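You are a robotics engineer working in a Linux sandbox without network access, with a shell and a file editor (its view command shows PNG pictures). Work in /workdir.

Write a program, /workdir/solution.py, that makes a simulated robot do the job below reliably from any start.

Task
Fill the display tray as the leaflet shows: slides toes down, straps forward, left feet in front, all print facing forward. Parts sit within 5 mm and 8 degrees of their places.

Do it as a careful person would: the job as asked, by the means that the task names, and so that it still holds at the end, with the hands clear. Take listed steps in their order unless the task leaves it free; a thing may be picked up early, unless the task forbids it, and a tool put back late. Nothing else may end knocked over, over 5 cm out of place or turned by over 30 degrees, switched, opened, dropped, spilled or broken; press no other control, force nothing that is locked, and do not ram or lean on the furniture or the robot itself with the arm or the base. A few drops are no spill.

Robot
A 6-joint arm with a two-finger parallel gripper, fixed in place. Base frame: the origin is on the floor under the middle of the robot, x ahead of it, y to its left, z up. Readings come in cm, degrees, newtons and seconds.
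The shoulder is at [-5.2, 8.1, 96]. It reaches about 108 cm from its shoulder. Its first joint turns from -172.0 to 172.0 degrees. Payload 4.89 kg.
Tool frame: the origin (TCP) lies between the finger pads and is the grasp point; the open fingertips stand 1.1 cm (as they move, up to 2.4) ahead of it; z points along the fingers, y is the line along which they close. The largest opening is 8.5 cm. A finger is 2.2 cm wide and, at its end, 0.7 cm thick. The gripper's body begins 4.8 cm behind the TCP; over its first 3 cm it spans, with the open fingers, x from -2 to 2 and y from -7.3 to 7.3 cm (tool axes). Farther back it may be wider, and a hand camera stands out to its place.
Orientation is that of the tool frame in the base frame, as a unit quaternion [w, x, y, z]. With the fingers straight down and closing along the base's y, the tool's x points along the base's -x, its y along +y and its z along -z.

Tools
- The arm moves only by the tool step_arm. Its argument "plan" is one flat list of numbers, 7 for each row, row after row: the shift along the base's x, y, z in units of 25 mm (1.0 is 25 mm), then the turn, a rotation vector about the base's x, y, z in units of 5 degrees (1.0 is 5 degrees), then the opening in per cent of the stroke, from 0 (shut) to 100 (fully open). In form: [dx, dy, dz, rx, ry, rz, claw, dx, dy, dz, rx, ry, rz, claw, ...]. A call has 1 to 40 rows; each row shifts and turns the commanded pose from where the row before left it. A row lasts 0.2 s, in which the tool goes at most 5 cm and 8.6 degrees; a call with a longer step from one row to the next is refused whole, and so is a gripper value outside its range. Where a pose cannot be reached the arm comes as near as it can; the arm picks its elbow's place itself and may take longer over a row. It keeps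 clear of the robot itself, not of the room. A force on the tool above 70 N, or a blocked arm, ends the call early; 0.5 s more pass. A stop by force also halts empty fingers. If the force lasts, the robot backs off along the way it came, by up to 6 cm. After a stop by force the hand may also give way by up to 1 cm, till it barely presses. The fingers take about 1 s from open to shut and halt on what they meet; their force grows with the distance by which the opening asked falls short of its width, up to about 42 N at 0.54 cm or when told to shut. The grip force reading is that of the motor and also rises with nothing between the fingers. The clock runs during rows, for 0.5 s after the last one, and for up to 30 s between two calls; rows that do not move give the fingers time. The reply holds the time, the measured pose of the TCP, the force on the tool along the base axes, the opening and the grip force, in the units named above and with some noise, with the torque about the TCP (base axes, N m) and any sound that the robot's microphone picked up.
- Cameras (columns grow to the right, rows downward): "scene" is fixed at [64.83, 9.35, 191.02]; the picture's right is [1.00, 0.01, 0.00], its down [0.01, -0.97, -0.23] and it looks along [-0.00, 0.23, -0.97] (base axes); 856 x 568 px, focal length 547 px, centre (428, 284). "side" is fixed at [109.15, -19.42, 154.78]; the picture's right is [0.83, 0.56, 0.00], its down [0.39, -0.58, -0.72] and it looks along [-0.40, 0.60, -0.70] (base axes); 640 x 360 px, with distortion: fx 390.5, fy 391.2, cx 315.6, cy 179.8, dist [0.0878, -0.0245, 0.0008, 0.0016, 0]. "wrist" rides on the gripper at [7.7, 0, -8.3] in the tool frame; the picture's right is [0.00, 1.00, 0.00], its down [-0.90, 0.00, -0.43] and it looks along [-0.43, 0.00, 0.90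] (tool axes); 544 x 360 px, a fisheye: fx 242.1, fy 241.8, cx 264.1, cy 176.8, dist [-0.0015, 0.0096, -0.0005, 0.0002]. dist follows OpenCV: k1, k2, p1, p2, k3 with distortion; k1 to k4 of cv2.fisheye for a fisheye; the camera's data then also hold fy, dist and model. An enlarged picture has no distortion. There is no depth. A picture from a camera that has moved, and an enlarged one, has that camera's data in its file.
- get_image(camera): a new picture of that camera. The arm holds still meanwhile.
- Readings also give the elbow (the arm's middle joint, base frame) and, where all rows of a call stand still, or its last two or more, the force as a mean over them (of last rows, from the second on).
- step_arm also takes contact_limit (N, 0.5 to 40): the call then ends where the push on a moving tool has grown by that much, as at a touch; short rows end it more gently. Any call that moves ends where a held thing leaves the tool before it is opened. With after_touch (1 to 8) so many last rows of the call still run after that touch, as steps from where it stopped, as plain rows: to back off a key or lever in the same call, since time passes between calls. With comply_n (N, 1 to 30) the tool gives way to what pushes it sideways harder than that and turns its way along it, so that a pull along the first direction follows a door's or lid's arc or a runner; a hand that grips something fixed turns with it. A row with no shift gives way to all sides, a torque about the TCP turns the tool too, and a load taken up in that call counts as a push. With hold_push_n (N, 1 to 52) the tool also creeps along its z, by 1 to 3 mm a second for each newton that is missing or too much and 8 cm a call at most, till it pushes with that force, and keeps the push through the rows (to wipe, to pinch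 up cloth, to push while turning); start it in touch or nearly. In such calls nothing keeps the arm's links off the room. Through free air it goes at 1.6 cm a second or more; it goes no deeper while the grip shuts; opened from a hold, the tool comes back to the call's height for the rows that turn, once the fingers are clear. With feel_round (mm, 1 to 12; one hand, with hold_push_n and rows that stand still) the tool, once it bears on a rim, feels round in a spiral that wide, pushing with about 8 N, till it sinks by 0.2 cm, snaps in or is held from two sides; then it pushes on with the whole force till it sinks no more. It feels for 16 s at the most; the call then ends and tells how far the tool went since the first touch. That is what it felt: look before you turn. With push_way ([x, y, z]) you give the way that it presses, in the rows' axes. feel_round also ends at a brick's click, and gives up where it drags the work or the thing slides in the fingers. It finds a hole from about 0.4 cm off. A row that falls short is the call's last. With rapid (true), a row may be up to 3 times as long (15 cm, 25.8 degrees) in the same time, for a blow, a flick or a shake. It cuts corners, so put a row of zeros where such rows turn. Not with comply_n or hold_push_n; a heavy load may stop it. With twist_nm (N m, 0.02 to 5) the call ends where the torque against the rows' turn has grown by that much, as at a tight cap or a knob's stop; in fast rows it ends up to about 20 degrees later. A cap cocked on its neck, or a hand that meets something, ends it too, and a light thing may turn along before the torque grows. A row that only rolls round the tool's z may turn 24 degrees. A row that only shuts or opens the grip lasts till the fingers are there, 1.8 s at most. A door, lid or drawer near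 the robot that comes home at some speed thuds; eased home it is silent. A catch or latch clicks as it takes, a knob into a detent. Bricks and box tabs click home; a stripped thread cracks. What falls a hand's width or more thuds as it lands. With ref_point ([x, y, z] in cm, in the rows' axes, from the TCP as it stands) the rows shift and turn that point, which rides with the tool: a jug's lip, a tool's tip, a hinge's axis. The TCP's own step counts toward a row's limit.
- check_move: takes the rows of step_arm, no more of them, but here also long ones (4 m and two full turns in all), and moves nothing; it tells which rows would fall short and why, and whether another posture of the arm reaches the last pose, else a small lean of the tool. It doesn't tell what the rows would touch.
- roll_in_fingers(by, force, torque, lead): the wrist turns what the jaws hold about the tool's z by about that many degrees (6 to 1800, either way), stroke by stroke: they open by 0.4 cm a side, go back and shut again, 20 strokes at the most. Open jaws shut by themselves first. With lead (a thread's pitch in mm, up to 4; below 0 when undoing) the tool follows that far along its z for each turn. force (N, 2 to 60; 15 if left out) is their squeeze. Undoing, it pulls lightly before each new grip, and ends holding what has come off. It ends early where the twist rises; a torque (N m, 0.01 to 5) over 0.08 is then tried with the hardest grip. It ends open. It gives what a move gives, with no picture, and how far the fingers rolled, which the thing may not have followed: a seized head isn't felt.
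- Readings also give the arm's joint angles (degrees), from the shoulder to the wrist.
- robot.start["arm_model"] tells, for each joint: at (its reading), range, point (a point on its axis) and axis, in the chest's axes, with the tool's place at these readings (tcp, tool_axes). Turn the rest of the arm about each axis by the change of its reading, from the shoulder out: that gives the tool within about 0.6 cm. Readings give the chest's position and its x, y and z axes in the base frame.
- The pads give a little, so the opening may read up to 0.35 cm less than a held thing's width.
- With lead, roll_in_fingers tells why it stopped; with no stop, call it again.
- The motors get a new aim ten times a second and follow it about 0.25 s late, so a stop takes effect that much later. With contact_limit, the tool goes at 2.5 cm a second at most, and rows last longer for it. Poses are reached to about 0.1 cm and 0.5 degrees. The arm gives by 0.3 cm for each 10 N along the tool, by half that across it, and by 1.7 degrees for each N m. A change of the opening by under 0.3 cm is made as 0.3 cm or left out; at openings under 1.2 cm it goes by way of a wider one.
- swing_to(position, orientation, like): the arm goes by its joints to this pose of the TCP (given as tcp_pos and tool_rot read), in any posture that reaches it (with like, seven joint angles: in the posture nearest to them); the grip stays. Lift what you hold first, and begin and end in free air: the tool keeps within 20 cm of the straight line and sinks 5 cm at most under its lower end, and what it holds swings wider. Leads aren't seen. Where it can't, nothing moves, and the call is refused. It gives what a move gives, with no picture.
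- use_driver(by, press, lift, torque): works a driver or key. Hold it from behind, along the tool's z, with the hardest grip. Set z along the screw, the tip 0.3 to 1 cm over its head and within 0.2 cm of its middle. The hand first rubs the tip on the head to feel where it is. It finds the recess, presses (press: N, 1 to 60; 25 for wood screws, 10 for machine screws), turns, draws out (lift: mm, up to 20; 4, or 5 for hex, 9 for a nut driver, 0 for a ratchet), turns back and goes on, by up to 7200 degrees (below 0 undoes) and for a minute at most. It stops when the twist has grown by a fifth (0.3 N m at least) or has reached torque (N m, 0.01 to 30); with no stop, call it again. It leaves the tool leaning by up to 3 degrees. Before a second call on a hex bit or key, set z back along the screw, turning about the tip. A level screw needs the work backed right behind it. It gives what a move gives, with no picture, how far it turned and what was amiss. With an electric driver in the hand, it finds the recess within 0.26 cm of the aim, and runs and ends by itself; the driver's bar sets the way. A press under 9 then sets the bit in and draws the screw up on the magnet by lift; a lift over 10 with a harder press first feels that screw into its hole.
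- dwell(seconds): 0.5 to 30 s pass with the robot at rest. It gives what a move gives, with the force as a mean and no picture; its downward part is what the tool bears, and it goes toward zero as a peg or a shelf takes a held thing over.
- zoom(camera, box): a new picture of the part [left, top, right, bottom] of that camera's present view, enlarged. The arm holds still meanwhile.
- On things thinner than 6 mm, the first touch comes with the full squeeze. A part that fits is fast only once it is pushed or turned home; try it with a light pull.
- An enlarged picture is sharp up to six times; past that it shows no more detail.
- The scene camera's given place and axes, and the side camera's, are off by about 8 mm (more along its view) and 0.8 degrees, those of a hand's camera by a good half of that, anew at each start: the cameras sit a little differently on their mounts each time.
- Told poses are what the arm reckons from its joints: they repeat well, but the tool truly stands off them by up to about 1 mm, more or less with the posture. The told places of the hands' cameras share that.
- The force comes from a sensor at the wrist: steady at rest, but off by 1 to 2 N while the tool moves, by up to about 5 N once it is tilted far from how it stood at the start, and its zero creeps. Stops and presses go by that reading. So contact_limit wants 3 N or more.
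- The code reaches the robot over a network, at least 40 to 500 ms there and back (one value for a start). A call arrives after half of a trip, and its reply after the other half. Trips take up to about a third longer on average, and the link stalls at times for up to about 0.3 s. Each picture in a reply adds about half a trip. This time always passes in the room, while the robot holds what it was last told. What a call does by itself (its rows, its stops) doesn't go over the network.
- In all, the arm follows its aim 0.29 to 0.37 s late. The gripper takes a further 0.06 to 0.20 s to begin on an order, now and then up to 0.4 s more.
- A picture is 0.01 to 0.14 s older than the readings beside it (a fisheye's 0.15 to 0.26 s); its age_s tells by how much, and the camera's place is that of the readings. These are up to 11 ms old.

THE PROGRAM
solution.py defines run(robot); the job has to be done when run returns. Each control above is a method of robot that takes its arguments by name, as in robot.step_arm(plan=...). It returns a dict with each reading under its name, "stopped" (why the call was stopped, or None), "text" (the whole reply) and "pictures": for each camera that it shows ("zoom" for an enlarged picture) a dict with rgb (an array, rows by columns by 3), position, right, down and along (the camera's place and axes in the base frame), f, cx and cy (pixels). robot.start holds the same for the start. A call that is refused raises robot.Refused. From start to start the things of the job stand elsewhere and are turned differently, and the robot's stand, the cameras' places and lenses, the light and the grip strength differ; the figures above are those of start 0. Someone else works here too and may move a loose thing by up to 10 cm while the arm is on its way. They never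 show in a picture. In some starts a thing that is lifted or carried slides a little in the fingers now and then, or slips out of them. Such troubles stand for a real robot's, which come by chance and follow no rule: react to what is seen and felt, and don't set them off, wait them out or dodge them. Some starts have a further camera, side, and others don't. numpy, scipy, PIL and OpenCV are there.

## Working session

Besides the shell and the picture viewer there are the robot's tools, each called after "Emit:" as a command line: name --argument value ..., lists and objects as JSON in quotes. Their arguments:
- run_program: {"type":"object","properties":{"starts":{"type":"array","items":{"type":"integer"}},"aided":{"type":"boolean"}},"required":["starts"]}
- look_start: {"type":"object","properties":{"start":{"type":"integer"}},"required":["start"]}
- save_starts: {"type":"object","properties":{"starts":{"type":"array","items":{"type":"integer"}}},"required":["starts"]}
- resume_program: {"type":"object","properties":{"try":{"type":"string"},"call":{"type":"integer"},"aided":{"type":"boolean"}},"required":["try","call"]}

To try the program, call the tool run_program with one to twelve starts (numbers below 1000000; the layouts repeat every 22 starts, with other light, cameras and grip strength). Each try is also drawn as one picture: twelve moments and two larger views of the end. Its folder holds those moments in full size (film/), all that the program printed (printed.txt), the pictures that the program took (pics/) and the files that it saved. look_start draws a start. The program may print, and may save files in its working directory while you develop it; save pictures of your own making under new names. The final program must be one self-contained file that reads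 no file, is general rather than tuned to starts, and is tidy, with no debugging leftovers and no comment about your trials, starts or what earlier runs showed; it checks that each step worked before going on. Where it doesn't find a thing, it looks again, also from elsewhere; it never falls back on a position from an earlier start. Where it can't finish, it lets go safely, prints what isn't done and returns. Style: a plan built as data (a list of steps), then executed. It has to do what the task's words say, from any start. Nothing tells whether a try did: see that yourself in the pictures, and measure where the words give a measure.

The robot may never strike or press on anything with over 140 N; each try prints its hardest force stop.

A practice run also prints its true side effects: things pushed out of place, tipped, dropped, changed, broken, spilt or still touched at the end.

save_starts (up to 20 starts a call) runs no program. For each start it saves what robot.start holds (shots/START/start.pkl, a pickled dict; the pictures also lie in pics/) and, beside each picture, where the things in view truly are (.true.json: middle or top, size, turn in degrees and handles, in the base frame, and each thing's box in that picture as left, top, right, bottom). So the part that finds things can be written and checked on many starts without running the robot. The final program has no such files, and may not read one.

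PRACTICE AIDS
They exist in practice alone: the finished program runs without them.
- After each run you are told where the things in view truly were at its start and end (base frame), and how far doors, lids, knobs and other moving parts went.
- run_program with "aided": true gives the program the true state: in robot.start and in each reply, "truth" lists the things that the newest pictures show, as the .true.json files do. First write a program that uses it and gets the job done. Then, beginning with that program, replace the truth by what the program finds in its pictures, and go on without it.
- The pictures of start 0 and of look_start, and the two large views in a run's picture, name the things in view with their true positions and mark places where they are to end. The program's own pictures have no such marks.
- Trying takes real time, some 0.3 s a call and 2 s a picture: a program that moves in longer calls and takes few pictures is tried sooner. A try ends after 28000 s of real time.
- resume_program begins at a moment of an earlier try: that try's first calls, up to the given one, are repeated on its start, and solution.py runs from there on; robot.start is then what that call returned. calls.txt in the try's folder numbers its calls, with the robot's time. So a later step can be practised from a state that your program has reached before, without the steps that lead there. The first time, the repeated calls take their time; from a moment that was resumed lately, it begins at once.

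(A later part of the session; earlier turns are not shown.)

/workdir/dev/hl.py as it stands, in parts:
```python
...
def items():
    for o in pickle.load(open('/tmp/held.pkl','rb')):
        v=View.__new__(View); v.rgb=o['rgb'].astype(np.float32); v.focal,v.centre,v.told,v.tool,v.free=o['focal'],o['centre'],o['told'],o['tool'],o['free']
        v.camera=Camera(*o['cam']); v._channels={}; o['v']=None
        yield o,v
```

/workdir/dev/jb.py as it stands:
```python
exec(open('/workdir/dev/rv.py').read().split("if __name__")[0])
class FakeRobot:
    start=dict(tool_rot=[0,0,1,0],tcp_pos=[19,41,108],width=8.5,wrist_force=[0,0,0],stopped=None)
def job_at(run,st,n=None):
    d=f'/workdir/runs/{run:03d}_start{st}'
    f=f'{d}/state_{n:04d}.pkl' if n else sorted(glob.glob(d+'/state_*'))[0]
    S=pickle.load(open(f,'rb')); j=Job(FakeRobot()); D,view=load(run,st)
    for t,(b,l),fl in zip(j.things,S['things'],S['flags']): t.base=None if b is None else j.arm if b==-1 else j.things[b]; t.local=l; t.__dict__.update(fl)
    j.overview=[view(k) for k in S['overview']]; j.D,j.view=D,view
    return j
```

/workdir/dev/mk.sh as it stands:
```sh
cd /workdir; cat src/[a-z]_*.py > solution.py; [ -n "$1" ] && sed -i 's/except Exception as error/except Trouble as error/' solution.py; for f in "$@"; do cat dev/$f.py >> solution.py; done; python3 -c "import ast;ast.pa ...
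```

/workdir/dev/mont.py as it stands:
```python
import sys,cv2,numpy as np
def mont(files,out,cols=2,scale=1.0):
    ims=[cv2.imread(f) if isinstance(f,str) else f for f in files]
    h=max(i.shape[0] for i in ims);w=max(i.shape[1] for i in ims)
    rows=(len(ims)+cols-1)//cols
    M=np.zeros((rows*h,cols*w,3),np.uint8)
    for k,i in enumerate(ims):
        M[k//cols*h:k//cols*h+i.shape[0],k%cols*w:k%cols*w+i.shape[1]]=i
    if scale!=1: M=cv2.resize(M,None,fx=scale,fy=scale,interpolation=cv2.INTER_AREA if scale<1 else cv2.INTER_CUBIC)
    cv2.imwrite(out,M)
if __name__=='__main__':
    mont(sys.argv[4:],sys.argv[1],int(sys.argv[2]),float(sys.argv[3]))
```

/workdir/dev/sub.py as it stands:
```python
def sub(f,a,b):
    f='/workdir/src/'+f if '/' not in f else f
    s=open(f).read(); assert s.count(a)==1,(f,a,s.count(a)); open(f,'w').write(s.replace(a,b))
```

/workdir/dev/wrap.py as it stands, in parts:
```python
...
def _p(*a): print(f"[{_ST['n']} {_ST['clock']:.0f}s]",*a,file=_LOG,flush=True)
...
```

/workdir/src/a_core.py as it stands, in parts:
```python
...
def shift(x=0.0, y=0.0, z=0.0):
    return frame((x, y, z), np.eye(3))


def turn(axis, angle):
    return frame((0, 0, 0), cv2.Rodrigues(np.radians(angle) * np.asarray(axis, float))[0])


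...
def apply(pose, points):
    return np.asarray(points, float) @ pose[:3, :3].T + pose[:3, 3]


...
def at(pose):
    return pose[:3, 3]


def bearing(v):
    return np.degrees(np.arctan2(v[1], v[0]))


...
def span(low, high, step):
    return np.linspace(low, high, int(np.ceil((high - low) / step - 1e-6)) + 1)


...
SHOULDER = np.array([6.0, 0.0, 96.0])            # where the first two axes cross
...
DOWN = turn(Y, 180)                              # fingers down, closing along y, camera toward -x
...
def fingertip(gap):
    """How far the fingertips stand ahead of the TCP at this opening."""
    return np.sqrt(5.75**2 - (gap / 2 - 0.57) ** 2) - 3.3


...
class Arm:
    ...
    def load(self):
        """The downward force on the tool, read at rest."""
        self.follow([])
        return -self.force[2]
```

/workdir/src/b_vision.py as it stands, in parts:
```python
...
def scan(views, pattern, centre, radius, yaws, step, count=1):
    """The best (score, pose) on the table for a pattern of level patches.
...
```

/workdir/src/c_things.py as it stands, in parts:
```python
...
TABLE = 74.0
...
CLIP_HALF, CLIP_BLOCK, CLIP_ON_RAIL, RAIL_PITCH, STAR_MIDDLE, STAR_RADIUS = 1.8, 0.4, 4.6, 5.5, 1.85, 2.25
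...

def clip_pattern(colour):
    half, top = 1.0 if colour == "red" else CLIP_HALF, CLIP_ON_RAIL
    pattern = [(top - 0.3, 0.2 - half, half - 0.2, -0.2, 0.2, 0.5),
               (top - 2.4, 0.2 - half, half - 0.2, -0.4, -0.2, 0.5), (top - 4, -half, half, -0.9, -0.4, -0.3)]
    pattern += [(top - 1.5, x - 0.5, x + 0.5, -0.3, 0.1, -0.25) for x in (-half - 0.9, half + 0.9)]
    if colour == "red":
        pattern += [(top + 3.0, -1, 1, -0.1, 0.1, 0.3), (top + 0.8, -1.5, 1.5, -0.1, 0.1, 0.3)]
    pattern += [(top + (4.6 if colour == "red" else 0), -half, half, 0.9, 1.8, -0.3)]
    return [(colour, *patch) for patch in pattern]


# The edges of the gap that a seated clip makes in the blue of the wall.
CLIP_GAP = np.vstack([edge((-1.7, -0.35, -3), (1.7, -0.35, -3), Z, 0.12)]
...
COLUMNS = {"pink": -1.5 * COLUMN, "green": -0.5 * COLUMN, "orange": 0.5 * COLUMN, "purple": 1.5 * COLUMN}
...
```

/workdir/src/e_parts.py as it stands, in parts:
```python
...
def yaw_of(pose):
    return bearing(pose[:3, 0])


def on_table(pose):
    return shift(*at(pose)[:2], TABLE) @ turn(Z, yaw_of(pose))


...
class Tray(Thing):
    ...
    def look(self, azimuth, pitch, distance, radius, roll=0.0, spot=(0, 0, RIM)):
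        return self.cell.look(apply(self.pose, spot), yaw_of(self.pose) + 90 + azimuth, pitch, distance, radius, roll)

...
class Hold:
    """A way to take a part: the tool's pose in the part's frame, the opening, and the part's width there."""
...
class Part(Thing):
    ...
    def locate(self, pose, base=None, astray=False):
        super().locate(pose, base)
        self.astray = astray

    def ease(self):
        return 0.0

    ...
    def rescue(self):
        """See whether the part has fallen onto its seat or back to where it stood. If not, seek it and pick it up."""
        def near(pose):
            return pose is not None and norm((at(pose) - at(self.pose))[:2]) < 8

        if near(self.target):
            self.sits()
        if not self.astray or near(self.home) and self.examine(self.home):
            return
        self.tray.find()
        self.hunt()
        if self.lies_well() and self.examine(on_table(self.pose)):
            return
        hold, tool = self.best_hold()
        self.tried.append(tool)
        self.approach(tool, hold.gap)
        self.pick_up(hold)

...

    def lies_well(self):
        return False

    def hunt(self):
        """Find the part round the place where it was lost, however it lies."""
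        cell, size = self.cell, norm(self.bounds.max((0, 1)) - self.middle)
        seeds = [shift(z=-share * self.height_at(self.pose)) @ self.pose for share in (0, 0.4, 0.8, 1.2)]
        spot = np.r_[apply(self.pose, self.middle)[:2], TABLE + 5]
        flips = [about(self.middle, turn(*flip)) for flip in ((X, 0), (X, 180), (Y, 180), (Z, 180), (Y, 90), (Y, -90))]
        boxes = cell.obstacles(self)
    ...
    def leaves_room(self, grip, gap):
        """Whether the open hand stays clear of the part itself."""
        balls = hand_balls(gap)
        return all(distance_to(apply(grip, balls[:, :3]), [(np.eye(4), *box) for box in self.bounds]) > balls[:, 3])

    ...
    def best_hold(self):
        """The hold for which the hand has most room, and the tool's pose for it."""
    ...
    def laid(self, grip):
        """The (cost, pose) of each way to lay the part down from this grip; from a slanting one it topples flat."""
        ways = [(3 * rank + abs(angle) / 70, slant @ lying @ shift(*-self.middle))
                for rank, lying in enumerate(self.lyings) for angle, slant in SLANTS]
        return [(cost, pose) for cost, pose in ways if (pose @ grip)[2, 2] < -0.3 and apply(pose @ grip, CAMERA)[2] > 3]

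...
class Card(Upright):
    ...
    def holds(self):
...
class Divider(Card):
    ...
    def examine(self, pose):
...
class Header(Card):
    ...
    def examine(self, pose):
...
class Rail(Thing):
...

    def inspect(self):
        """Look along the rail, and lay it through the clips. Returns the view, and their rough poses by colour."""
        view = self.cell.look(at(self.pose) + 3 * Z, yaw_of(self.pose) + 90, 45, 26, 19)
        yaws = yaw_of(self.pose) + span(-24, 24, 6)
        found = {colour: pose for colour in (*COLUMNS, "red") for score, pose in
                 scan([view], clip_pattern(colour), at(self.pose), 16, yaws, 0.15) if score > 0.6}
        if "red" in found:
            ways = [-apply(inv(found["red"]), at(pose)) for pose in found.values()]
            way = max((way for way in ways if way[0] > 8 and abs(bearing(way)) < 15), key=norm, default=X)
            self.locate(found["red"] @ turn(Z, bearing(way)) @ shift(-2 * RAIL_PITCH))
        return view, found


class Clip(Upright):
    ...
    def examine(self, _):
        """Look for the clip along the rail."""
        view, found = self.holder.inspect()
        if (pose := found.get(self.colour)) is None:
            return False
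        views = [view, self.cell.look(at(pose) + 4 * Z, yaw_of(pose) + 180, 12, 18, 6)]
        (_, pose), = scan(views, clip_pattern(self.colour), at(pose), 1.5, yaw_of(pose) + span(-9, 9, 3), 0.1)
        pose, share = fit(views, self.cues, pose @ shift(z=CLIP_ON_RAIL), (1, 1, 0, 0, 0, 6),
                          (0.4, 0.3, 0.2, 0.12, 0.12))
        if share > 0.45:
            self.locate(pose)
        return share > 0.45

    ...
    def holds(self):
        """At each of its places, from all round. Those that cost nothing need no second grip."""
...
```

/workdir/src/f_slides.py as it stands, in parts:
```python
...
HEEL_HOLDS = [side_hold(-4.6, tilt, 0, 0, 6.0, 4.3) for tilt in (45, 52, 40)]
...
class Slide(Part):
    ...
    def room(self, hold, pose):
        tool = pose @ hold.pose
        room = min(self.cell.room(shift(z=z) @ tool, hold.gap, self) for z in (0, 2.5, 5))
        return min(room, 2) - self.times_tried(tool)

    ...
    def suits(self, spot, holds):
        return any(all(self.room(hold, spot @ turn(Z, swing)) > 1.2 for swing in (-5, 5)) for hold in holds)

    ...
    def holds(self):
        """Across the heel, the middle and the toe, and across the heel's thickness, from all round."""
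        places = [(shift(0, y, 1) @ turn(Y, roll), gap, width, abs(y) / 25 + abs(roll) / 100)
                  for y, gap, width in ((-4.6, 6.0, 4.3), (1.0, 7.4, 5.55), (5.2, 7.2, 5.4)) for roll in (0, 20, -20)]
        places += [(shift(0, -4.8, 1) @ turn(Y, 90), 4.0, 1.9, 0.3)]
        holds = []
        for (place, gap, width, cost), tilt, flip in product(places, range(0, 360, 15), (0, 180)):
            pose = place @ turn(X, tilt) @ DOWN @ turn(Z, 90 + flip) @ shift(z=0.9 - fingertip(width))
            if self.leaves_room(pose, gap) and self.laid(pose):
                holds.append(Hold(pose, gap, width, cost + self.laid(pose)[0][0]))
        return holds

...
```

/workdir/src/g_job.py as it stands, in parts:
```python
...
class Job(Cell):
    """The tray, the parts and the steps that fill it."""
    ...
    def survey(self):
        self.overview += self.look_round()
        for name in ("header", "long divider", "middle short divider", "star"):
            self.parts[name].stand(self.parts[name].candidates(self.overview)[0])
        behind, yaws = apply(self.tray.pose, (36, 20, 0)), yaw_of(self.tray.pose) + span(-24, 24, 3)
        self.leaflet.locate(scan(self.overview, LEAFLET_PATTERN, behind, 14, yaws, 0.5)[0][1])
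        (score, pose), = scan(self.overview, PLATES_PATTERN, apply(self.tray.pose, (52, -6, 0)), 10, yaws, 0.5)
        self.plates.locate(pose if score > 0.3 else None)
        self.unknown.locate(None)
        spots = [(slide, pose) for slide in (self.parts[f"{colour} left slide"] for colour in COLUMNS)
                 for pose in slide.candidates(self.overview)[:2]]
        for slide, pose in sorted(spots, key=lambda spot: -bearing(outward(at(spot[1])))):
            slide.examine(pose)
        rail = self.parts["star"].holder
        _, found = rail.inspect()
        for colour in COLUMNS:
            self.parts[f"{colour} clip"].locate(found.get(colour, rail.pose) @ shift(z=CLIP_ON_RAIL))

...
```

View /workdir/v/a.png

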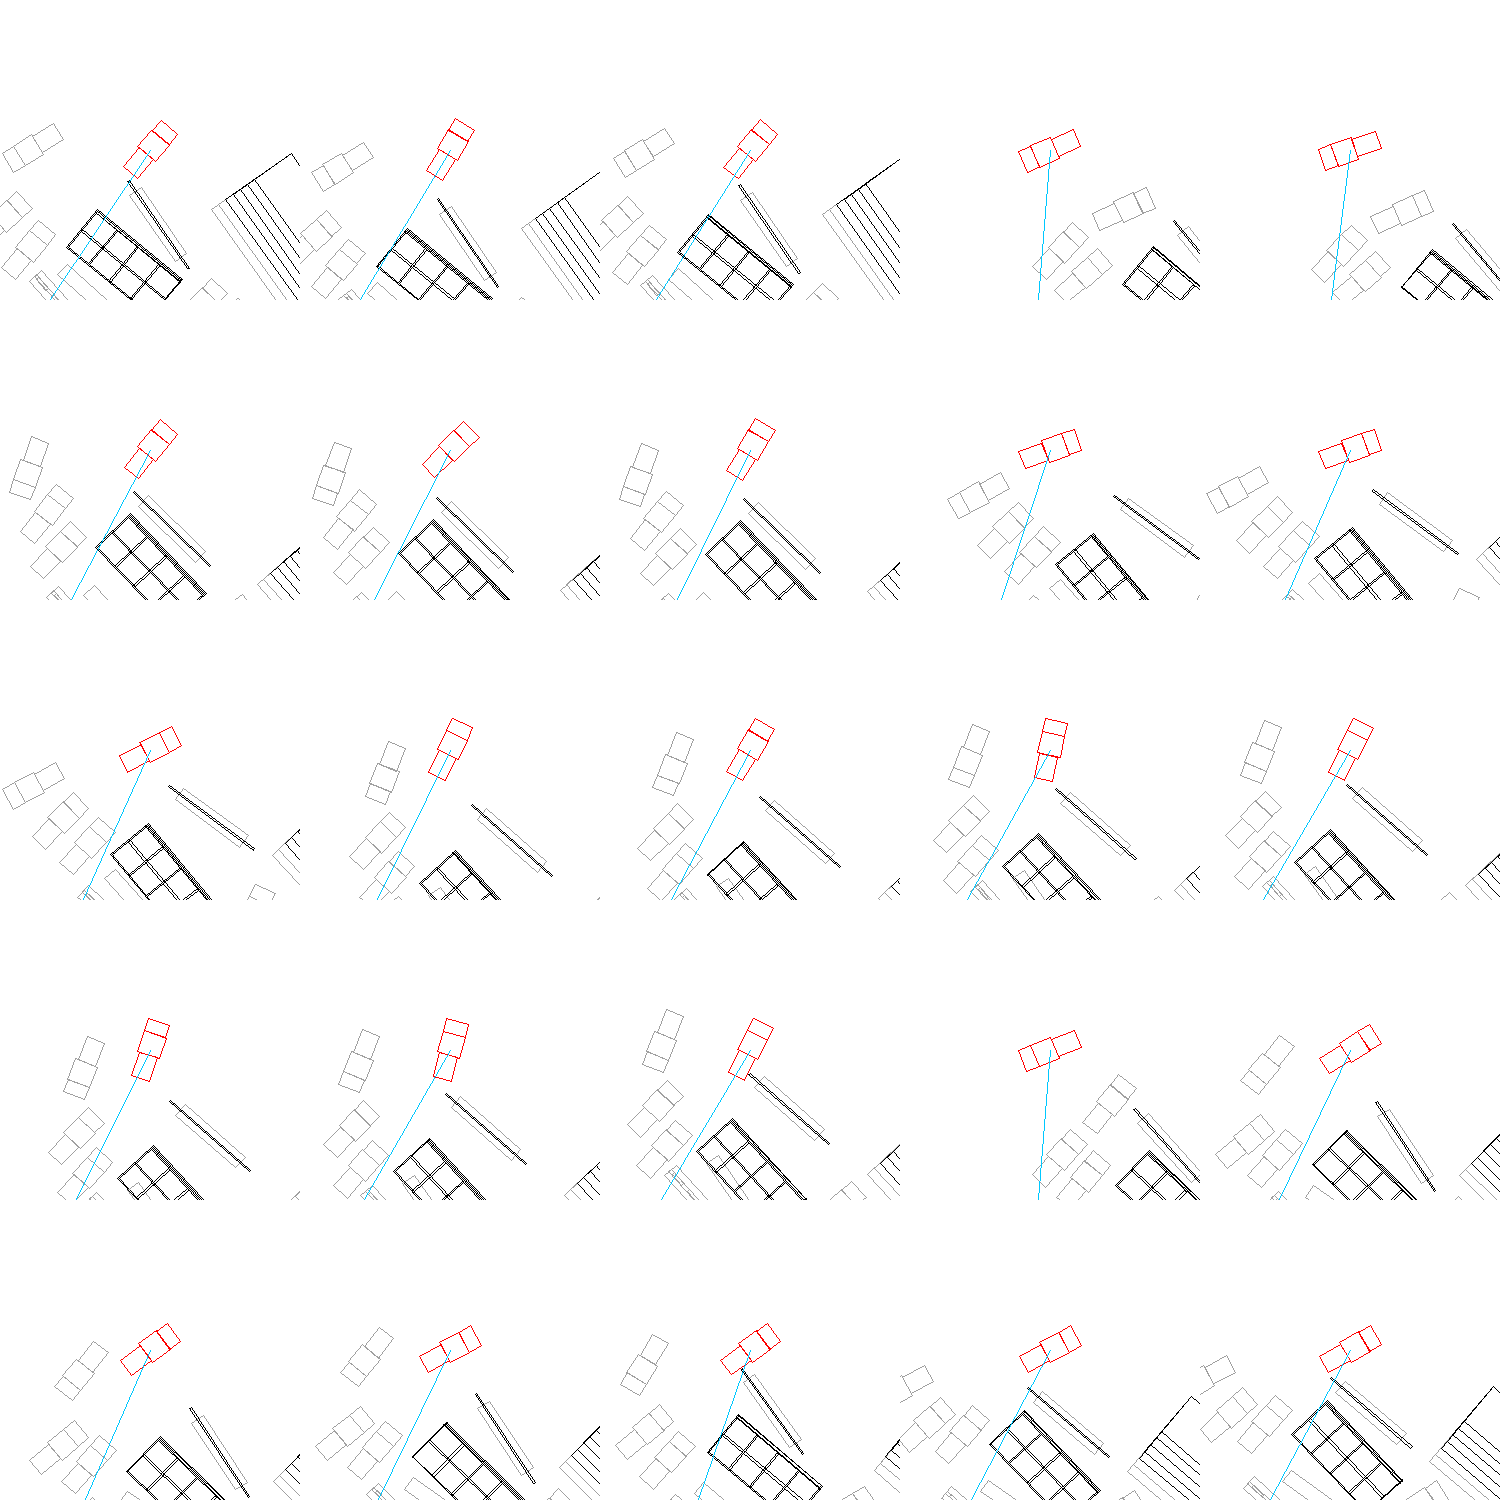

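```bash
cd /workdir && python3 - <<'E'
exec(open('/workdir/dev/sub.py').read())
sub('c_things.py','''def clip_pattern(colour):
    half, top = 1.0 if colour == "red" else CLIP_HALF, CLIP_ON_RAIL
    pattern = [(top - 0.3, 0.2 - half, half - 0.2, -0.2, 0.2, 0.5),
               (top - 2.4, 0.2 - half, half - 0.2, -0.4, -0.2, 0.5), (top - 4, -half, half, -0.9, -0.4, -0.3)]
''','''FRONT, BACK = 1, -1


def clip_pattern(colour, side=FRONT):
    half, top, leg = 1.0 if colour == "red" else CLIP_HALF, CLIP_ON_RAIL, 2.4 if side == FRONT else 1.5
    pattern = [(top - 0.3, 0.2 - half, half - 0.2, -0.2, 0.2, 0.5),
               (top - leg, 0.2 - half, half - 0.2, -0.4, -0.2, 0.5), (top - 4, -half, half, -0.9, -0.4, -0.3)]
''')
sub('c_things.py','''    return [(colour, *patch) for patch in pattern]


# The edges of the gap''','''    return [(colour, z, x0, x1, *sorted((side * y0, side * y1)), weight) for z, x0, x1, y0, y1, weight in pattern]


# The edges of the gap''')
sub('e_parts.py','''    def inspect(self):
        """Look along the rail, and lay it through the clips. Returns the view, and their rough poses by colour."""
        view = self.cell.look(at(self.pose) + 3 * Z, yaw_of(self.pose) + 90, 45, 26, 19)
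        yaws = yaw_of(self.pose) + span(-24, 24, 6)
        found = {colour: pose for colour in (*COLUMNS, "red") for score, pose in
                 scan([view], clip_pattern(colour), at(self.pose), 16, yaws, 0.15) if score > 0.6}
        if "red" in found:
            ways = [-apply(inv(found["red"]), at(pose)) for pose in found.values()]
            way = max((way for way in ways if way[0] > 8 and abs(bearing(way)) < 15), key=norm, default=X)
            self.locate(found["red"] @ turn(Z, bearing(way)) @ shift(-2 * RAIL_PITCH))
        return view, found
''','''    def inspect(self, side):
        """Look at the rail, and lay it through the clips. Returns the view, and their rough poses by colour."""
        pitch, roll = (45, 0) if side == FRONT else (25, 180)
        view = self.cell.look(at(self.pose) + 3 * Z, yaw_of(self.pose) + 90 * side, pitch, 26, 19, roll)

        def seen(colour):
            yaws = yaw_of(self.pose) + span(-24, 24, 6)
            found = scan([view], clip_pattern(colour, side), at(self.pose), 16, yaws, 0.15, 3)
            return [pose for score, pose in found if score > 0.6]

        found = {"red": pose for pose in seen("red")[:1]}
        end, longest = found.get("red", self.pose @ shift(2 * RAIL_PITCH)), 8 * X
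        for colour in COLUMNS:
            for pose in seen(colour):
                way = -apply(inv(end), at(pose))
                if colour not in found and 0.5 < way[0] / RAIL_PITCH < 4.5 and abs(way[1]) < 0.6 + 0.15 * way[0]:
                    found[colour], longest = pose, max(longest, way, key=norm)
        self.locate(end @ turn(Z, bearing(longest)) @ shift(-2 * RAIL_PITCH))
        return view, found
''')
sub('e_parts.py','''        """Look for the clip along the rail."""
        view, found = self.holder.inspect()
        if (pose := found.get(self.colour)) is None:
            return False
        views = [view, self.cell.look(at(pose) + 4 * Z, yaw_of(pose) + 180, 12, 18, 6)]
        (_, pose), = scan(views, clip_pattern(self.colour), at(pose), 1.5, yaw_of(pose) + span(-9, 9, 3), 0.1)
''','''        """Look for the clip on the rail. Glare may hide its colour from one side."""
        return any(self.examine_from(side) for side in (FRONT, BACK))

    def examine_from(self, side):
        view, found = self.holder.inspect(side)
        if (pose := found.get(self.colour)) is None:
            return False
        views = [view, self.cell.look(at(pose) + 4 * Z, yaw_of(pose) + 180, 12, 18, 6)]
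        (_, pose), = scan(views, clip_pattern(self.colour, side), at(pose), 1.5, yaw_of(pose) + span(-9, 9, 3), 0.1)
''')
sub('g_job.py','rail.inspect()','rail.inspect(FRONT)')
sub('e_parts.py','''        if self.lies_well() and self.examine(on_table(self.pose)):
            return
''','''        if self.lies_well():
            return
''')
sub('f_slides.py','''    def lies_well(self):
        return self.pose[2, 2] > 0.97 and at(self.pose)[2] < TABLE + 0.6 and bool(self.ease() > -0.3)
''','''    def lies_well(self):
        """Whether it lies flat on the table, with room for one of the usual holds."""
        flat = self.pose[2, 2] > 0.97 and at(self.pose)[2] < TABLE + 0.6 and self.examine(on_table(self.pose))
        self.astray = not (flat and self.ease() > -0.3)
        return not self.astray

    def suits_next_hold(self, spot):
        return self.suits(spot, HEEL_HOLDS[:1])
''')
sub('f_slides.py','''        """Across the heel, the middle and the toe, and across the heel's thickness, from all round."""
''','''        """Across the heel, the middle and the toe, askew at the ends, and across the heel's thickness."""
''')
sub('f_slides.py','''        places += [(shift(0, -4.8, 1) @ turn(Y, 90), 4.0, 1.9, 0.3)]
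''','''        places += [(shift(0, y, 1) @ turn(Z, skew), gap + abs(skew) / 30, width, 0.5 + abs(skew) / 100)
                   for y, gap, width in ((-5.4, 6.0, 4.3), (5.2, 7.0, 5.4)) for skew in range(-45, 46, 15)]
        places += [(shift(0, -4.8, 1) @ turn(Y, 90), 4.0, 1.9, 0.3)]
''')
E
awk 'length>120' src/*.py; cat > dev/t43.py <<'E'
exec(open('/workdir/dev/jb.py').read())
bad=pickle.load(open('/workdir/dev/far.pkl','rb')); J={}
j=job_at(59,180,171); bad.append((59,180,171,'green right slide',j.parts['green right slide'].pose,0))
for run,st,n,name,pose,ok in bad:
    j=J.get((run,st)) or job_at(run,st,n); J[run,st]=j; s=j.parts[name]; p0=s.pose; s.locate(pose); t=time.time()
    try:
        h,tool=s.best_hold(); r=f'y {at(h.pose@shift(z=2))[1]:.0f} skew {bearing(h.pose[:3,1]*np.sign(h.pose[0,1])):.0f} tilt {np.degrees(np.arccos(-h.pose[2,2])):.0f} roll {abs(h.pose[2,1]):.1f} room {j.room(tool,h.gap,s):.1f}'
    except Trouble: r='NONE'
    if not ok or r=='NONE': print(st%22,name[:9],round(norm((at(pose)-SHOULDER)[:2])),ok,r,round(time.time()-t,1),flush=True)
    s.locate(p0)
E
python3 dev/t43.py
```

```text
1 green rig 101 0 NONE 0.6
1 green rig 103 0 y -5 skew -15 tilt 15 roll 0.0 room 0.4 0.2
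1 green rig 100 0 y -5 skew -30 tilt 30 roll 0.0 room -0.4 0.4
2 orange le 104 0 y 5 skew 30 tilt 45 roll 0.0 room 1.4 0.5
2 orange le 105 0 y 5 skew 30 tilt 45 roll 0.0 room 1.0 0.1
3 green rig 103 0 NONE 0.5
3 green rig 104 0 y -5 skew -30 tilt 30 roll 0.0 room 1.5 0.2
3 green rig 103 0 y -5 skew 0 tilt 15 roll 0.0 room 0.2 0.1
6 green rig 106 0 y -5 skew 30 tilt 45 roll 0.0 room 0.7 0.3
6 green rig 109 0 NONE 0.1
6 green rig 108 0 NONE 0.1
7 green rig 110 0 NONE 0.1
7 green rig 109 0 NONE 0.1
7 green rig 108 0 NONE 0.2
7 green rig 108 0 NONE 0.3
7 green rig 109 0 y -5 skew -0 tilt 30 roll 0.0 room 1.6 0.1
7 green rig 110 0 NONE 0.1
7 green rig 105 0 y -5 skew -30 tilt 30 roll 0.0 room 0.6 0.2
12 orange le 104 0 y 5 skew 30 tilt 45 roll 0.0 room 1.7 0.0
14 green rig 107 0 y -5 skew 15 tilt 30 roll 0.0 room 1.3 0.4
14 green rig 107 0 y -5 skew 15 tilt 30 roll 0.0 room 1.4 0.1
14 green rig 105 0 y -5 skew -0 tilt 30 roll 0.0 room 2.2 0.1
17 green rig 99 0 y -5 skew -30 tilt 30 roll 0.0 room 1.6 0.2
19 green rig 101 0 y -5 skew -30 tilt 45 roll 0.0 room 0.8 0.3
19 green rig 99 0 y -5 skew -30 tilt 30 roll 0.0 room -0.5 0.5
4 green rig 106 0 y -5 skew 15 tilt 30 roll 0.0 room 1.4 0.1
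```

```bash
cd /workdir && cat > dev/t44.py <<'E'
exec(open('/workdir/dev/jb.py').read())
bad=pickle.load(open('/workdir/dev/far.pkl','rb')); J={}
def H(self):
    holds=[]
    for (y,gap,width),skew,tilt,flip in product(((-5.7,6.0,4.3),(5.2,7,5.4),(1,7.4,5.55)),range(-45,46,15),range(-60,61,5),(0,180)):
        if y==1 and abs(skew)>15: continue
        g=gap+abs(skew)/30
        pose=shift(0,y,1)@turn(Z,skew)@turn(X,tilt)@DOWN@turn(Z,90+flip)@shift(z=.9-fingertip(width))
        if self.leaves_room(pose,g) and self.laid(pose): holds.append(Hold(pose,g,width,.5+abs(skew)/100))
    return holds
for run,st,n,name,pose,ok in bad:
    j=J.get((run,st)) or job_at(run,st,n); J[run,st]=j; s=j.parts[name]; p0=s.pose; s.locate(pose); t=time.time()
    try: s.best_hold()
    except Trouble:
        old=s.holds; s.holds=H(s)
        try: h,tool=s.best_hold(); r=f'y {at(h.pose@shift(z=2))[1]:.0f} skew {bearing(h.pose[:3,1]*np.sign(h.pose[0,1])):.0f} tilt {np.degrees(np.arccos(-h.pose[2,2])):.0f} roll {abs(h.pose[2,1]):.1f} room {j.room(tool,h.gap,s):.1f}'
        except Trouble: r='NONE'
        print(st%22,name[:9],round(norm((at(pose)-SHOULDER)[:2])),r,flush=True); s.holds=old
    s.locate(p0)
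E
python3 dev/t44.py
```

```text
1 green rig 101 NONE
3 green rig 103 NONE
6 green rig 109 NONE
6 green rig 108 y -5 skew 30 tilt 35 roll 0.0 room -0.5
7 green rig 110 y -5 skew 15 tilt 35 roll 0.0 room -0.1
7 green rig 109 y -5 skew 0 tilt 30 roll 0.0 room 1.1
7 green rig 108 y -5 skew -30 tilt 35 roll 0.0 room -0.6
7 green rig 108 NONE
7 green rig 110 NONE
```

```bash
cd /workdir && sed -i 's/((-5.4, 6.0, 4.3), (5.2, 7.0, 5.4))/((-5.7, 6.0, 4.3), (5.2, 7.0, 5.4))/' src/f_slides.py && cat > dev/d_back.py <<'E'

PLAN=[PLAN[k] for k in (0,1,2,3,7,8,9,10)]
Job.review=lambda s:None
def _ex(s,_):
    r=any(s.examine_from(side) for side in (BACK,FRONT))
    T=[t for v in _ST['views'][-2:] for t in v['truth'] or [] if s.colour+' size' in t['name']]
    if r and T: _p('EXAM',s.colour,apply(inv(s.pose),T[0]['centre']),round(T[0]['yaw']-yaw_of(s.pose)))
    return r
Clip.examine=_ex
E
sh dev/mk.sh wrap d_back; cat dev/mkm.py dev/d_card.py
```

```text
# usage: mkm.py driver.py RUN:START:N ... [+module]  -> solution.py that restores whichever state matches the clock
import sys,base64,subprocess,pickle
drv=sys.argv[1]; mods=[a[1:] for a in sys.argv[2:] if a[0]=='+']; SS={}
for a in sys.argv[2:]:
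    if a[0]=='+': continue
    run,st,n=a.split(':'); d=f'/workdir/runs/{int(run):03d}_start{st}'
    t=[float(l.split()[1]) for l in open(d+'/calls.txt') if l.split()[0]==n][0]
    SS[t]=base64.b64encode(open(f'{d}/state_{int(n):04d}.pkl','rb').read())
subprocess.run(['sh','/workdir/dev/mk.sh','wrap',*mods],check=True)
src=open('/workdir/dev/mkres.py').read().split("write(f'''")[1].split("'''+open")[0].replace('{{','{').replace('}}','}')
src=src.replace("S=_pk.loads(_b64.b64decode({base64.b64encode(S)!r}))",f"SS={SS!r}; S=_pk.loads(_b64.b64decode(SS[min(SS,key=lambda t:abs(t-robot.start['clock']))]))")
open('/workdir/solution.py','a').write(src+open(drv).read()); print(list(SS))

TRIES=5
def drive(j):
    p=next(p for p in j.parts.values() if p.astray or p.base is j.arm)
    j.overview=j.look_round()
    print(p.name,j.persist(Job.install,[p.name]))
```

Emit:
run_program --starts '[180,178,183]' --aided true

```text
start 180: the program ran to its end; ended at 449 s after 214 calls; force stops 0; side effects: none; picture: runs/060_start180/film.png
truly, at the start (base frame, cm): display tray middle [46.2, 66.6, 79.6], turned -45.0 degrees; long divider middle [40.4, 58.8, 79.2], turned -45.0 degrees; short divider middle [73.5, 39.1, 79.2], turned 25.0 degrees; short divider middle [74.9, 35.9, 79.2], turned 25.0 degrees; short divider middle [76.4, 32.7, 79.2], turned 25.0 degrees; pink left-foot toddler slide middle [25.1, 72.9, 76.4], turned -39.0 degrees; pink right-foot toddler slide middle [69.6, 48.5, 76.4], turned 126.0 degrees; pink size clip middle [34.6, 54.3, 77.1], turned -43.0 degrees; green left-foot toddler slide middle [49.6, 41.3, 76.4], turned -46.0 degrees; green right-foot toddler slide middle [33.0, 93.3, 76.4], turned -49.0 degrees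; green size clip middle [26.5, 61.7, 77.1], turned -43.0 degrees; orange left-foot toddler slide middle [17.3, 95.4, 76.4], turned 131.0 degrees; orange right-foot toddler slide middle [63.1, 55.9, 76.4], turned -48.0 degrees; orange size clip middle [38.6, 50.5, 77.1], turned -43.0 degrees; purple left-foot toddler slide middle [56.2, 35.8, 76.4], turned 142.0 degrees; purple right-foot toddler slide middle [18.1, 79.3, 76.4], turned -53.0 degrees
truly, at the end (base frame, cm): display tray middle [46.5, 66.9, 79.6], turned -45.0 degrees; long divider middle [46.3, 66.7, 79.1], turned -45.0 degrees; short divider middle [73.5, 39.1, 79.2], turned 25.0 degrees; short divider middle [74.9, 35.9, 79.2], turned 25.0 degrees; short divider middle [76.4, 32.7, 79.2], turned 25.0 degrees; pink left-foot toddler slide middle [25.1, 72.9, 76.4], turned -39.0 degrees; pink right-foot toddler slide middle [69.6, 48.5, 76.4], turned 126.0 degrees; pink size clip middle [35.3, 69.8, 83.0], turned -45.0 degrees; green left-foot toddler slide middle [49.6, 41.3, 76.4], turned -46.0 degrees; green right-foot toddler slide middle [33.0, 93.3, 76.4], turned -49.0 degrees; green size clip middle [39.9, 65.1, 83.0], turned -45.0 degrees; orange left-foot toddler slide middle [17.3, 95.4, 76.4], turned 131.0 degrees; orange right-foot toddler slide middle [63.1, 55.9, 76.4], turned -48.0 degrees; orange size clip middle [44.7, 60.3, 83.0], turned -45.0 degrees; purple left-foot toddler slide middle [56.2, 35.8, 76.4], turned 142.0 degrees; purple right-foot toddler slide middle [18.1, 79.3, 76.4], turned -53.0 degrees
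The tray is filled.

start 178: the program ran to its end; ended at 522 s after 235 calls; force stops 0; side effects: none; picture: runs/060_start178/film.png
truly, at the start (base frame, cm): display tray middle [46.4, 65.9, 79.6], turned -41.0 degrees; long divider middle [37.2, 57.6, 79.2], turned -46.0 degrees; short divider middle [76.1, 38.2, 79.2], turned 52.0 degrees; short divider middle [78.9, 36.0, 79.2], turned 52.0 degrees; short divider middle [81.7, 33.9, 79.2], turned 52.0 degrees; pink left-foot toddler slide middle [22.2, 71.9, 76.4], turned -50.0 degrees; pink right-foot toddler slide middle [74.3, 49.3, 76.4], turned 127.0 degrees; pink size clip middle [31.6, 53.2, 77.1], turned -50.0 degrees; green left-foot toddler slide middle [51.4, 44.0, 76.4], turned -45.0 degrees; green right-foot toddler slide middle [32.2, 88.7, 76.4], turned -68.0 degrees; green size clip middle [24.6, 61.6, 77.1], turned -50.0 degrees; orange left-foot toddler slide middle [19.0, 96.3, 76.4], turned 113.0 degrees; orange right-foot toddler slide middle [64.5, 56.7, 76.4], turned -42.0 degrees; orange size clip middle [35.2, 49.0, 77.1], turned -50.0 degrees; purple left-foot toddler slide middle [60.9, 36.8, 76.4], turned 128.0 degrees; purple right-foot toddler slide middle [16.3, 78.3, 76.4], turned -45.0 degrees
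truly, at the end (base frame, cm): display tray middle [46.8, 66.3, 79.6], turned -41.0 degrees; long divider middle [46.5, 66.0, 79.1], turned -41.0 degrees; short divider middle [76.1, 38.2, 79.2], turned 52.0 degrees; short divider middle [78.9, 36.0, 79.2], turned 52.0 degrees; short divider middle [81.7, 33.9, 79.2], turned 52.0 degrees; pink left-foot toddler slide middle [22.2, 71.9, 76.4], turned -50.0 degrees; pink right-foot toddler slide middle [74.3, 49.3, 76.4], turned 127.0 degrees; pink size clip middle [35.4, 68.4, 83.0], turned -41.0 degrees; green left-foot toddler slide middle [51.4, 44.0, 76.4], turned -45.0 degrees; green right-foot toddler slide middle [32.2, 88.7, 76.4], turned -68.0 degrees; green size clip middle [40.4, 64.0, 83.0], turned -41.0 degrees; orange left-foot toddler slide middle [19.0, 96.3, 76.4], turned 113.0 degrees; orange right-foot toddler slide middle [64.5, 56.7, 76.4], turned -42.0 degrees; orange size clip middle [45.4, 59.7, 83.0], turned -41.0 degrees; purple left-foot toddler slide middle [60.9, 36.8, 76.4], turned 128.0 degrees; purple right-foot toddler slide middle [16.3, 78.3, 76.4], turned -45.0 degrees
The tray is filled.

start 183: the program ran to its end; ended at 469 s after 229 calls; force stops 0; side effects: none; picture: runs/060_start183/film.png
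truly, at the start (base frame, cm): display tray middle [64.5, 63.9, 79.6], turned -48.0 degrees; long divider middle [55.8, 55.0, 79.2], turned -56.0 degrees; short divider middle [83.1, 27.5, 79.2], turned 44.0 degrees; short divider middle [85.5, 25.0, 79.2], turned 44.0 degrees; short divider middle [88.0, 22.5, 79.2], turned 44.0 degrees; pink left-foot toddler slide middle [38.2, 65.7, 76.4], turned -44.0 degrees; pink right-foot toddler slide middle [90.7, 41.9, 76.4], turned 116.0 degrees; pink size clip middle [48.9, 50.0, 77.1], turned -48.0 degrees; green left-foot toddler slide middle [67.7, 40.0, 76.4], turned -47.0 degrees; green right-foot toddler slide middle [54.1, 90.6, 76.4], turned -22.0 degrees; green size clip middle [41.6, 58.2, 77.1], turned -48.0 degrees; orange left-foot toddler slide middle [37.9, 93.0, 76.4], turned 159.0 degrees; orange right-foot toddler slide middle [81.4, 50.9, 76.4], turned -47.0 degrees; orange size clip middle [52.6, 45.9, 77.1], turned -48.0 degrees; purple left-foot toddler slide middle [74.6, 30.2, 76.4], turned 144.0 degrees; purple right-foot toddler slide middle [35.7, 75.8, 76.4], turned -44.0 degrees
truly, at the end (base frame, cm): display tray middle [60.2, 59.5, 79.6], turned -47.0 degrees; long divider middle [60.0, 59.2, 79.1], turned -47.0 degrees; short divider middle [83.1, 27.5, 79.2], turned 44.0 degrees; short divider middle [85.5, 25.0, 79.2], turned 44.0 degrees; short divider middle [88.0, 22.5, 79.2], turned 44.0 degrees; pink left-foot toddler slide middle [38.2, 65.7, 76.4], turned -44.0 degrees; pink right-foot toddler slide middle [90.7, 41.9, 76.4], turned 116.0 degrees; pink size clip middle [49.0, 62.7, 83.0], turned -47.0 degrees; green left-foot toddler slide middle [67.7, 40.0, 76.4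], turned -47.0 degrees; green right-foot toddler slide middle [54.1, 90.6, 76.4], turned -22.0 degrees; green size clip middle [53.6, 57.8, 83.0], turned -47.0 degrees; orange left-foot toddler slide middle [37.9, 93.0, 76.4], turned 159.0 degrees; orange right-foot toddler slide middle [81.4, 50.9, 76.4], turned -47.0 degrees; orange size clip middle [58.1, 53.0, 83.0], turned -47.0 degrees; purple left-foot toddler slide middle [74.6, 30.2, 76.4], turned 144.0 degrees; purple right-foot toddler slide middle [35.7, 75.8, 76.4], turned -44.0 degrees
The tray is filled.
```

```bash
cd /workdir && for s in 180 178 183; do echo == $s; grep -E "EXAM|TROUBLE|fit examine_from|fit take|sits|STEP" runs/060_start$s/log.txt | grep -A100 "STEP pink" | sed -E 's/[a-z_]+<[a-z_<>]+//; s/ +/ /g; s/\[[0-9]+ [0-9]+s\]//' | cut -c1-110 | awk '/fit/{printf " |%s", $NF; next} {printf "\n%s",$0}'; echo; done; grep "scan seen" runs/060_start180/log.txt | sed -n 6,10p | cut -c1-170
```

```text
== 180

 STEP pink clip |0.96
 EXAM pink [ 0. 0.05 -1.5 ] 0 |0.81
 sits pink clip True err [ 0.16 0. -0.06 0. -0.04 -0. ] true [-10. -5.98 9. ] (0, 0)
 STEP green clip |0.71
 EXAM green [-0.05 0.07 -1.5 ] 0 |0.84
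 sits green clip True err [-0.01 0. -0.06 -0. 0.09 0. ] true [-3.41 -5.87 9. ] (0, 0)
 STEP orange clip |0.71
 EXAM orange [ 0.05 0.03 -1.5 ] 0 |0.49
 sits orange clip True err [-0.01 0. -0.02 0. -0.04 0. ] true [ 3.35 -5.87 9. ] (-1, 0)
 STEP purple clip |0.46 |0.64
 sits purple clip True err [ 0.27 0. -0.05 -0. -0.27 -0. ] true None []
 STEP header |0.9
 sits header True err [-0.02 0.1 -0.14 -0.83 0.1 0.06] true None []
 STEP star |0.75 |0.94
 sits star True err [ 0.05 0.07 -0.28 0. -0.14 -0. ] true None []
== 178

 STEP pink clip |0.97
 EXAM pink [ 0.01 -0.05 -1.5 ] 0 |0.9
 sits pink clip True err [ 0.16 0. -0.08 0. -0.02 -0. ] true [-10.1 -6. 9. ] (0, 0)
 STEP green clip |0.83
 EXAM green [ 0.04 -0.03 -1.5 ] 0 |0.86
 sits green clip True err [ 0.14 0. -0.05 -0. -0.19 0. ] true [-3.26 -5.99 9. ] (1, 0)
 STEP orange clip |0.81
 EXAM orange [-0.06 -0.01 -1.5 ] 0 |0.93
 sits orange clip True err [-0.01 0. -0.11 -0. 0.18 0. ] true [ 3.36 -6.05 9. ] (-1, 0)
 STEP purple clip |0.52 |0.62
 sits purple clip True err [ 0.42 -0. -0.08 0. -0.08 -0. ] true None []
 STEP header |0.98
 sits header True err [ 0.08 0.05 -0.04 -0.86 0.18 0.08] true None []
 STEP star |0.81 |0.93
 sits star True err [ 0.13 0.06 -0.04 0. 0.84 -0. ] true None []
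== 183

 STEP pink clip |0.78
 EXAM pink [ 0.02 -0.04 -1.5 ] 0 |0.88
 sits pink clip True err [ 0.09 0. -0.12 0. -0.25 -0. ] true [-10.07 -5.88 9. ] (0, 0)
 STEP green clip |0.8
 EXAM green [ 0.08 0.04 -1.5 ] -1 |0.86
 sits green clip True err [ 0.12 0. -0.14 -0. 0.07 -0. ] true [-3.3 -5.95 9. ] (-1, 0)
 STEP orange clip |0.6
 EXAM orange [-0.02 -0.01 -1.5 ] 0 |0.95
 sits orange clip True err [-0.06 0. -0.13 0. 0.6 0. ] true [ 3.31 -5.91 9. ] (-1, 0)
 STEP purple clip |0.43 |0.8 |0.81
 sits purple clip True err [-0.03 0. -0.11 -0. -0.02 -0. ] true None []
 STEP header |0.7
 sits header True err [-0.01 0.18 -0.16 -1.01 0.29 0.18] true None []
 STEP star |0.7 |0.96
 sits star True err [ 0.06 0.04 -0.2 0. -0.22 0. ] true None []
[72 146s]   scan seen<inspect red [(1.56, [42.7, 46.6], -43), (0.77, [43.8, 43.6], -49), (0.25, [42.0, 49.5], -61)]
[72 146s]   scan seen<inspect pink [(1.0, [34.5, 54.2], -43), (0.69, [23.2, 66.9], -19), (0.58, [28.7, 72.6], -31)]
[72 146s]   scan seen<inspect green [(0.96, [26.4, 61.8], -43), (0.66, [45.2, 39.0], -25), (0.58, [53.1, 46.8], -61)]
[72 146s]   scan seen<inspect orange [(0.9, [38.6, 50.5], -43), (0.23, [32.7, 53.3], -19), (0.16, [23.3, 64.7], -55)]
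[72 146s]   scan seen<inspect purple [(0.97, [30.4, 58.0], -43), (0.11, [27.9, 59.7], -61), (0.08, [32.9, 56.3], -55)]
```

```bash
cd /workdir && python3 - <<'E'
import glob,re,numpy as np,collections
E=collections.defaultdict(list)
for f in sorted(glob.glob('runs/0[45]*/log.txt')):
    if int(f[5:8])<46 or int(f[5:8]) in (56,57): continue
    for l in open(f):
        m=re.search(r'sits \S+ (\w+) clip (\w+) err \[(.*?)\] true (?:\[(.*?)\])?',l)
        if m and m.group(2)=='True':
            e=np.array(m.group(3).split(),float); t=np.array(m.group(4).split(),float) if m.group(4) else None
            E[m.group(1)].append((e[0],e[2],np.nan if t is None else t[0]-dict(pink=-10.2,green=-3.4,orange=3.4,purple=10.2)[m.group(1)],np.nan if t is None else t[2]-9))
for k,v in E.items():
    v=np.array(v); print(k,len(v),'mean',np.nanmean(v,0).round(2),'sd',np.nanstd(v,0).round(2),'max',np.nanmax(abs(v),0).round(2),'meas-true sd',np.nanstd(v[:,0]-v[:,2]).round(2))
E
grep -E "fit examine_from" runs/060_start178/log.txt | cut -c1-130; grep -A22 "STEP purple" runs/060_start178/log.txt | cut -c1-150 | tail -14
```

```text
pink 27 mean [ 0.01 -0.01  0.04  0.01] sd [0.05 0.11 0.09 0.06] max [0.1  0.29 0.22 0.3 ] meas-true sd 0.07
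green 23 mean [0.03 0.04 0.05 0.  ] sd [0.07 0.08 0.09 0.  ] max [0.17 0.23 0.19 0.  ] meas-true sd 0.06
orange 22 mean [-0.01  0.1   0.01  0.  ] sd [0.05 0.07 0.08 0.  ] max [0.09 0.25 0.19 0.  ] meas-true sd 0.05
purple 22 mean [ 0.02 -0.03   nan   nan] sd [0.09 0.08  nan  nan] max [0.18 0.17  nan  nan] meas-true sd nan
[71 163s]   fit examine_from<_ex [27, 28] [0.14 0.05 0.   0.   0.   0.21] 0.97
[93 213s]   fit examine_from<_ex [33, 34] [0.22 0.13 0.   0.   0.   0.11] 0.83
[115 262s]   fit examine_from<_ex [39, 40] [ 0.15  0.11  0.    0.    0.   -0.25] 0.81
[137 312s]   fit examine_from<_ex [45, 46] [-0.15  0.07  0.    0.    0.   -0.32] 0.52
[209 457s]   fit examine_from<_ex [62, 63] [-0.2   0.07  0.    0.    0.    5.33] 0.81
[140 323s]   lower take<advance left 0.02 off [-0.06 -0.13 -0.02 -0.15 -0.05  0.1 ] F [0.   0.12 0.25] w 2.44
[142 326s]   grip seize<seize 0.0 -> 0.71
[146 332s]   fit track<align [48, 49] [ 0.08  0.11  0.    0.    0.   -0.06] 0.76
[146 332s]   fit track<align [48, 49] [ 0.13  0.01  0.    0.    0.   -0.14] 0.9
[146 332s]   fit track<align [48, 49] [ 0.05 -0.09  0.    0.    0.   -0.08] 0.9
[146 332s]   fit align<feed [48] [ 0.   -0.01  0.35  0.   -1.44 -0.11] 0.75
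[151 342s]    STOP row  touch [-0.5, -0.2, 0.0] w 0.71
[151 342s]   lower feed<put left 0.86 off [ 0.06 -0.34 -0.86  0.06  0.07 -0.15] F [-0.5 -0.2  0. ] w 0.71
[154 343s]   fit track<align [50, 51] [-0.04  0.01  0.    0.    0.   -0.  ] 0.77
[154 343s]   fit track<align [50, 51] [ 0.02 -0.07  0.    0.    0.   -0.09] 0.89
[154 343s]   fit track<align [50, 51] [ 0.06 -0.08  0.    0.    0.   -0.09] 0.89
[154 343s]   fit align<feed [50] [ 0.   -0.01 -0.01  0.   -0.33 -0.16] 0.75
[159 354s]   lower feed<put left -0.03 off [ 0.03 -0.01  0.04  0.17 -0.31 -0.07] F [-0.44 -0.36  0.12] w 0.71
[160 356s]   grip let_go<put 1.3 -> 1.31<stdin>:11: RuntimeWarning: Mean of empty slice
numpy/lib/_nanfunctions_impl.py:2015: RuntimeWarning: Degrees of freedom <= 0 for slice.
  var = nanvar(a, axis=axis, dtype=dtype, out=out, ddof=ddof,
<stdin>:11: RuntimeWarning: All-NaN slice encountered
```

```bash
cd /workdir && python3 dev/rv.py 60 178 3 1 500 45 46 45p 39 40 46p; grep -A12 "STEP purple" runs/060_start178/log.txt | cut -c1-150 | head -14
```

```text
[133 301s] STEP purple clip
[135 306s]   scan seen<inspect red [(1.57, [38.6, 44.7], -50), (0.75, [39.2, 41.6], -62), (0.22, [38.0, 47.6], -56)]
[135 306s]   scan seen<inspect pink [(0.7, [32.8, 71.3], -50), (0.58, [27.2, 71.6], -26), (0.55, [20.5, 66.5], -26)]
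[135 306s]   scan seen<inspect green [(0.7, [45.5, 41.4], -74), (0.68, [39.6, 65.6], -62), (0.58, [50.3, 47.3], -68)]
[135 306s]   scan seen<inspect orange [(0.7, [46.3, 59.3], -50), (0.12, [44.1, 61.4], -56), (0.06, [39.0, 44.8], -56)]
[135 306s]   scan seen<inspect purple [(0.86, [27.9, 57.4], -50), (0.11, [25.7, 59.4], -68), (0.06, [30.2, 55.4], -62)]
[137 312s]   scan examine_from<_ex purple [(0.89, [27.9, 57.5], -50)]
[137 312s]   fit examine_from<_ex [45, 46] [-0.15  0.07  0.    0.    0.   -0.32] 0.52
[139 319s]   fit take<advance [47] [-0.    0.02  0.    0.    0.    0.09] 0.62
[140 323s]   lower take<advance left 0.02 off [-0.06 -0.13 -0.02 -0.15 -0.05  0.1 ] F [0.   0.12 0.25] w 2.44
[142 326s]   grip seize<seize 0.0 -> 0.71
[146 332s]   fit track<align [48, 49] [ 0.08  0.11  0.    0.    0.   -0.06] 0.76
[146 332s]   fit track<align [48, 49] [ 0.13  0.01  0.    0.    0.   -0.14] 0.9
```

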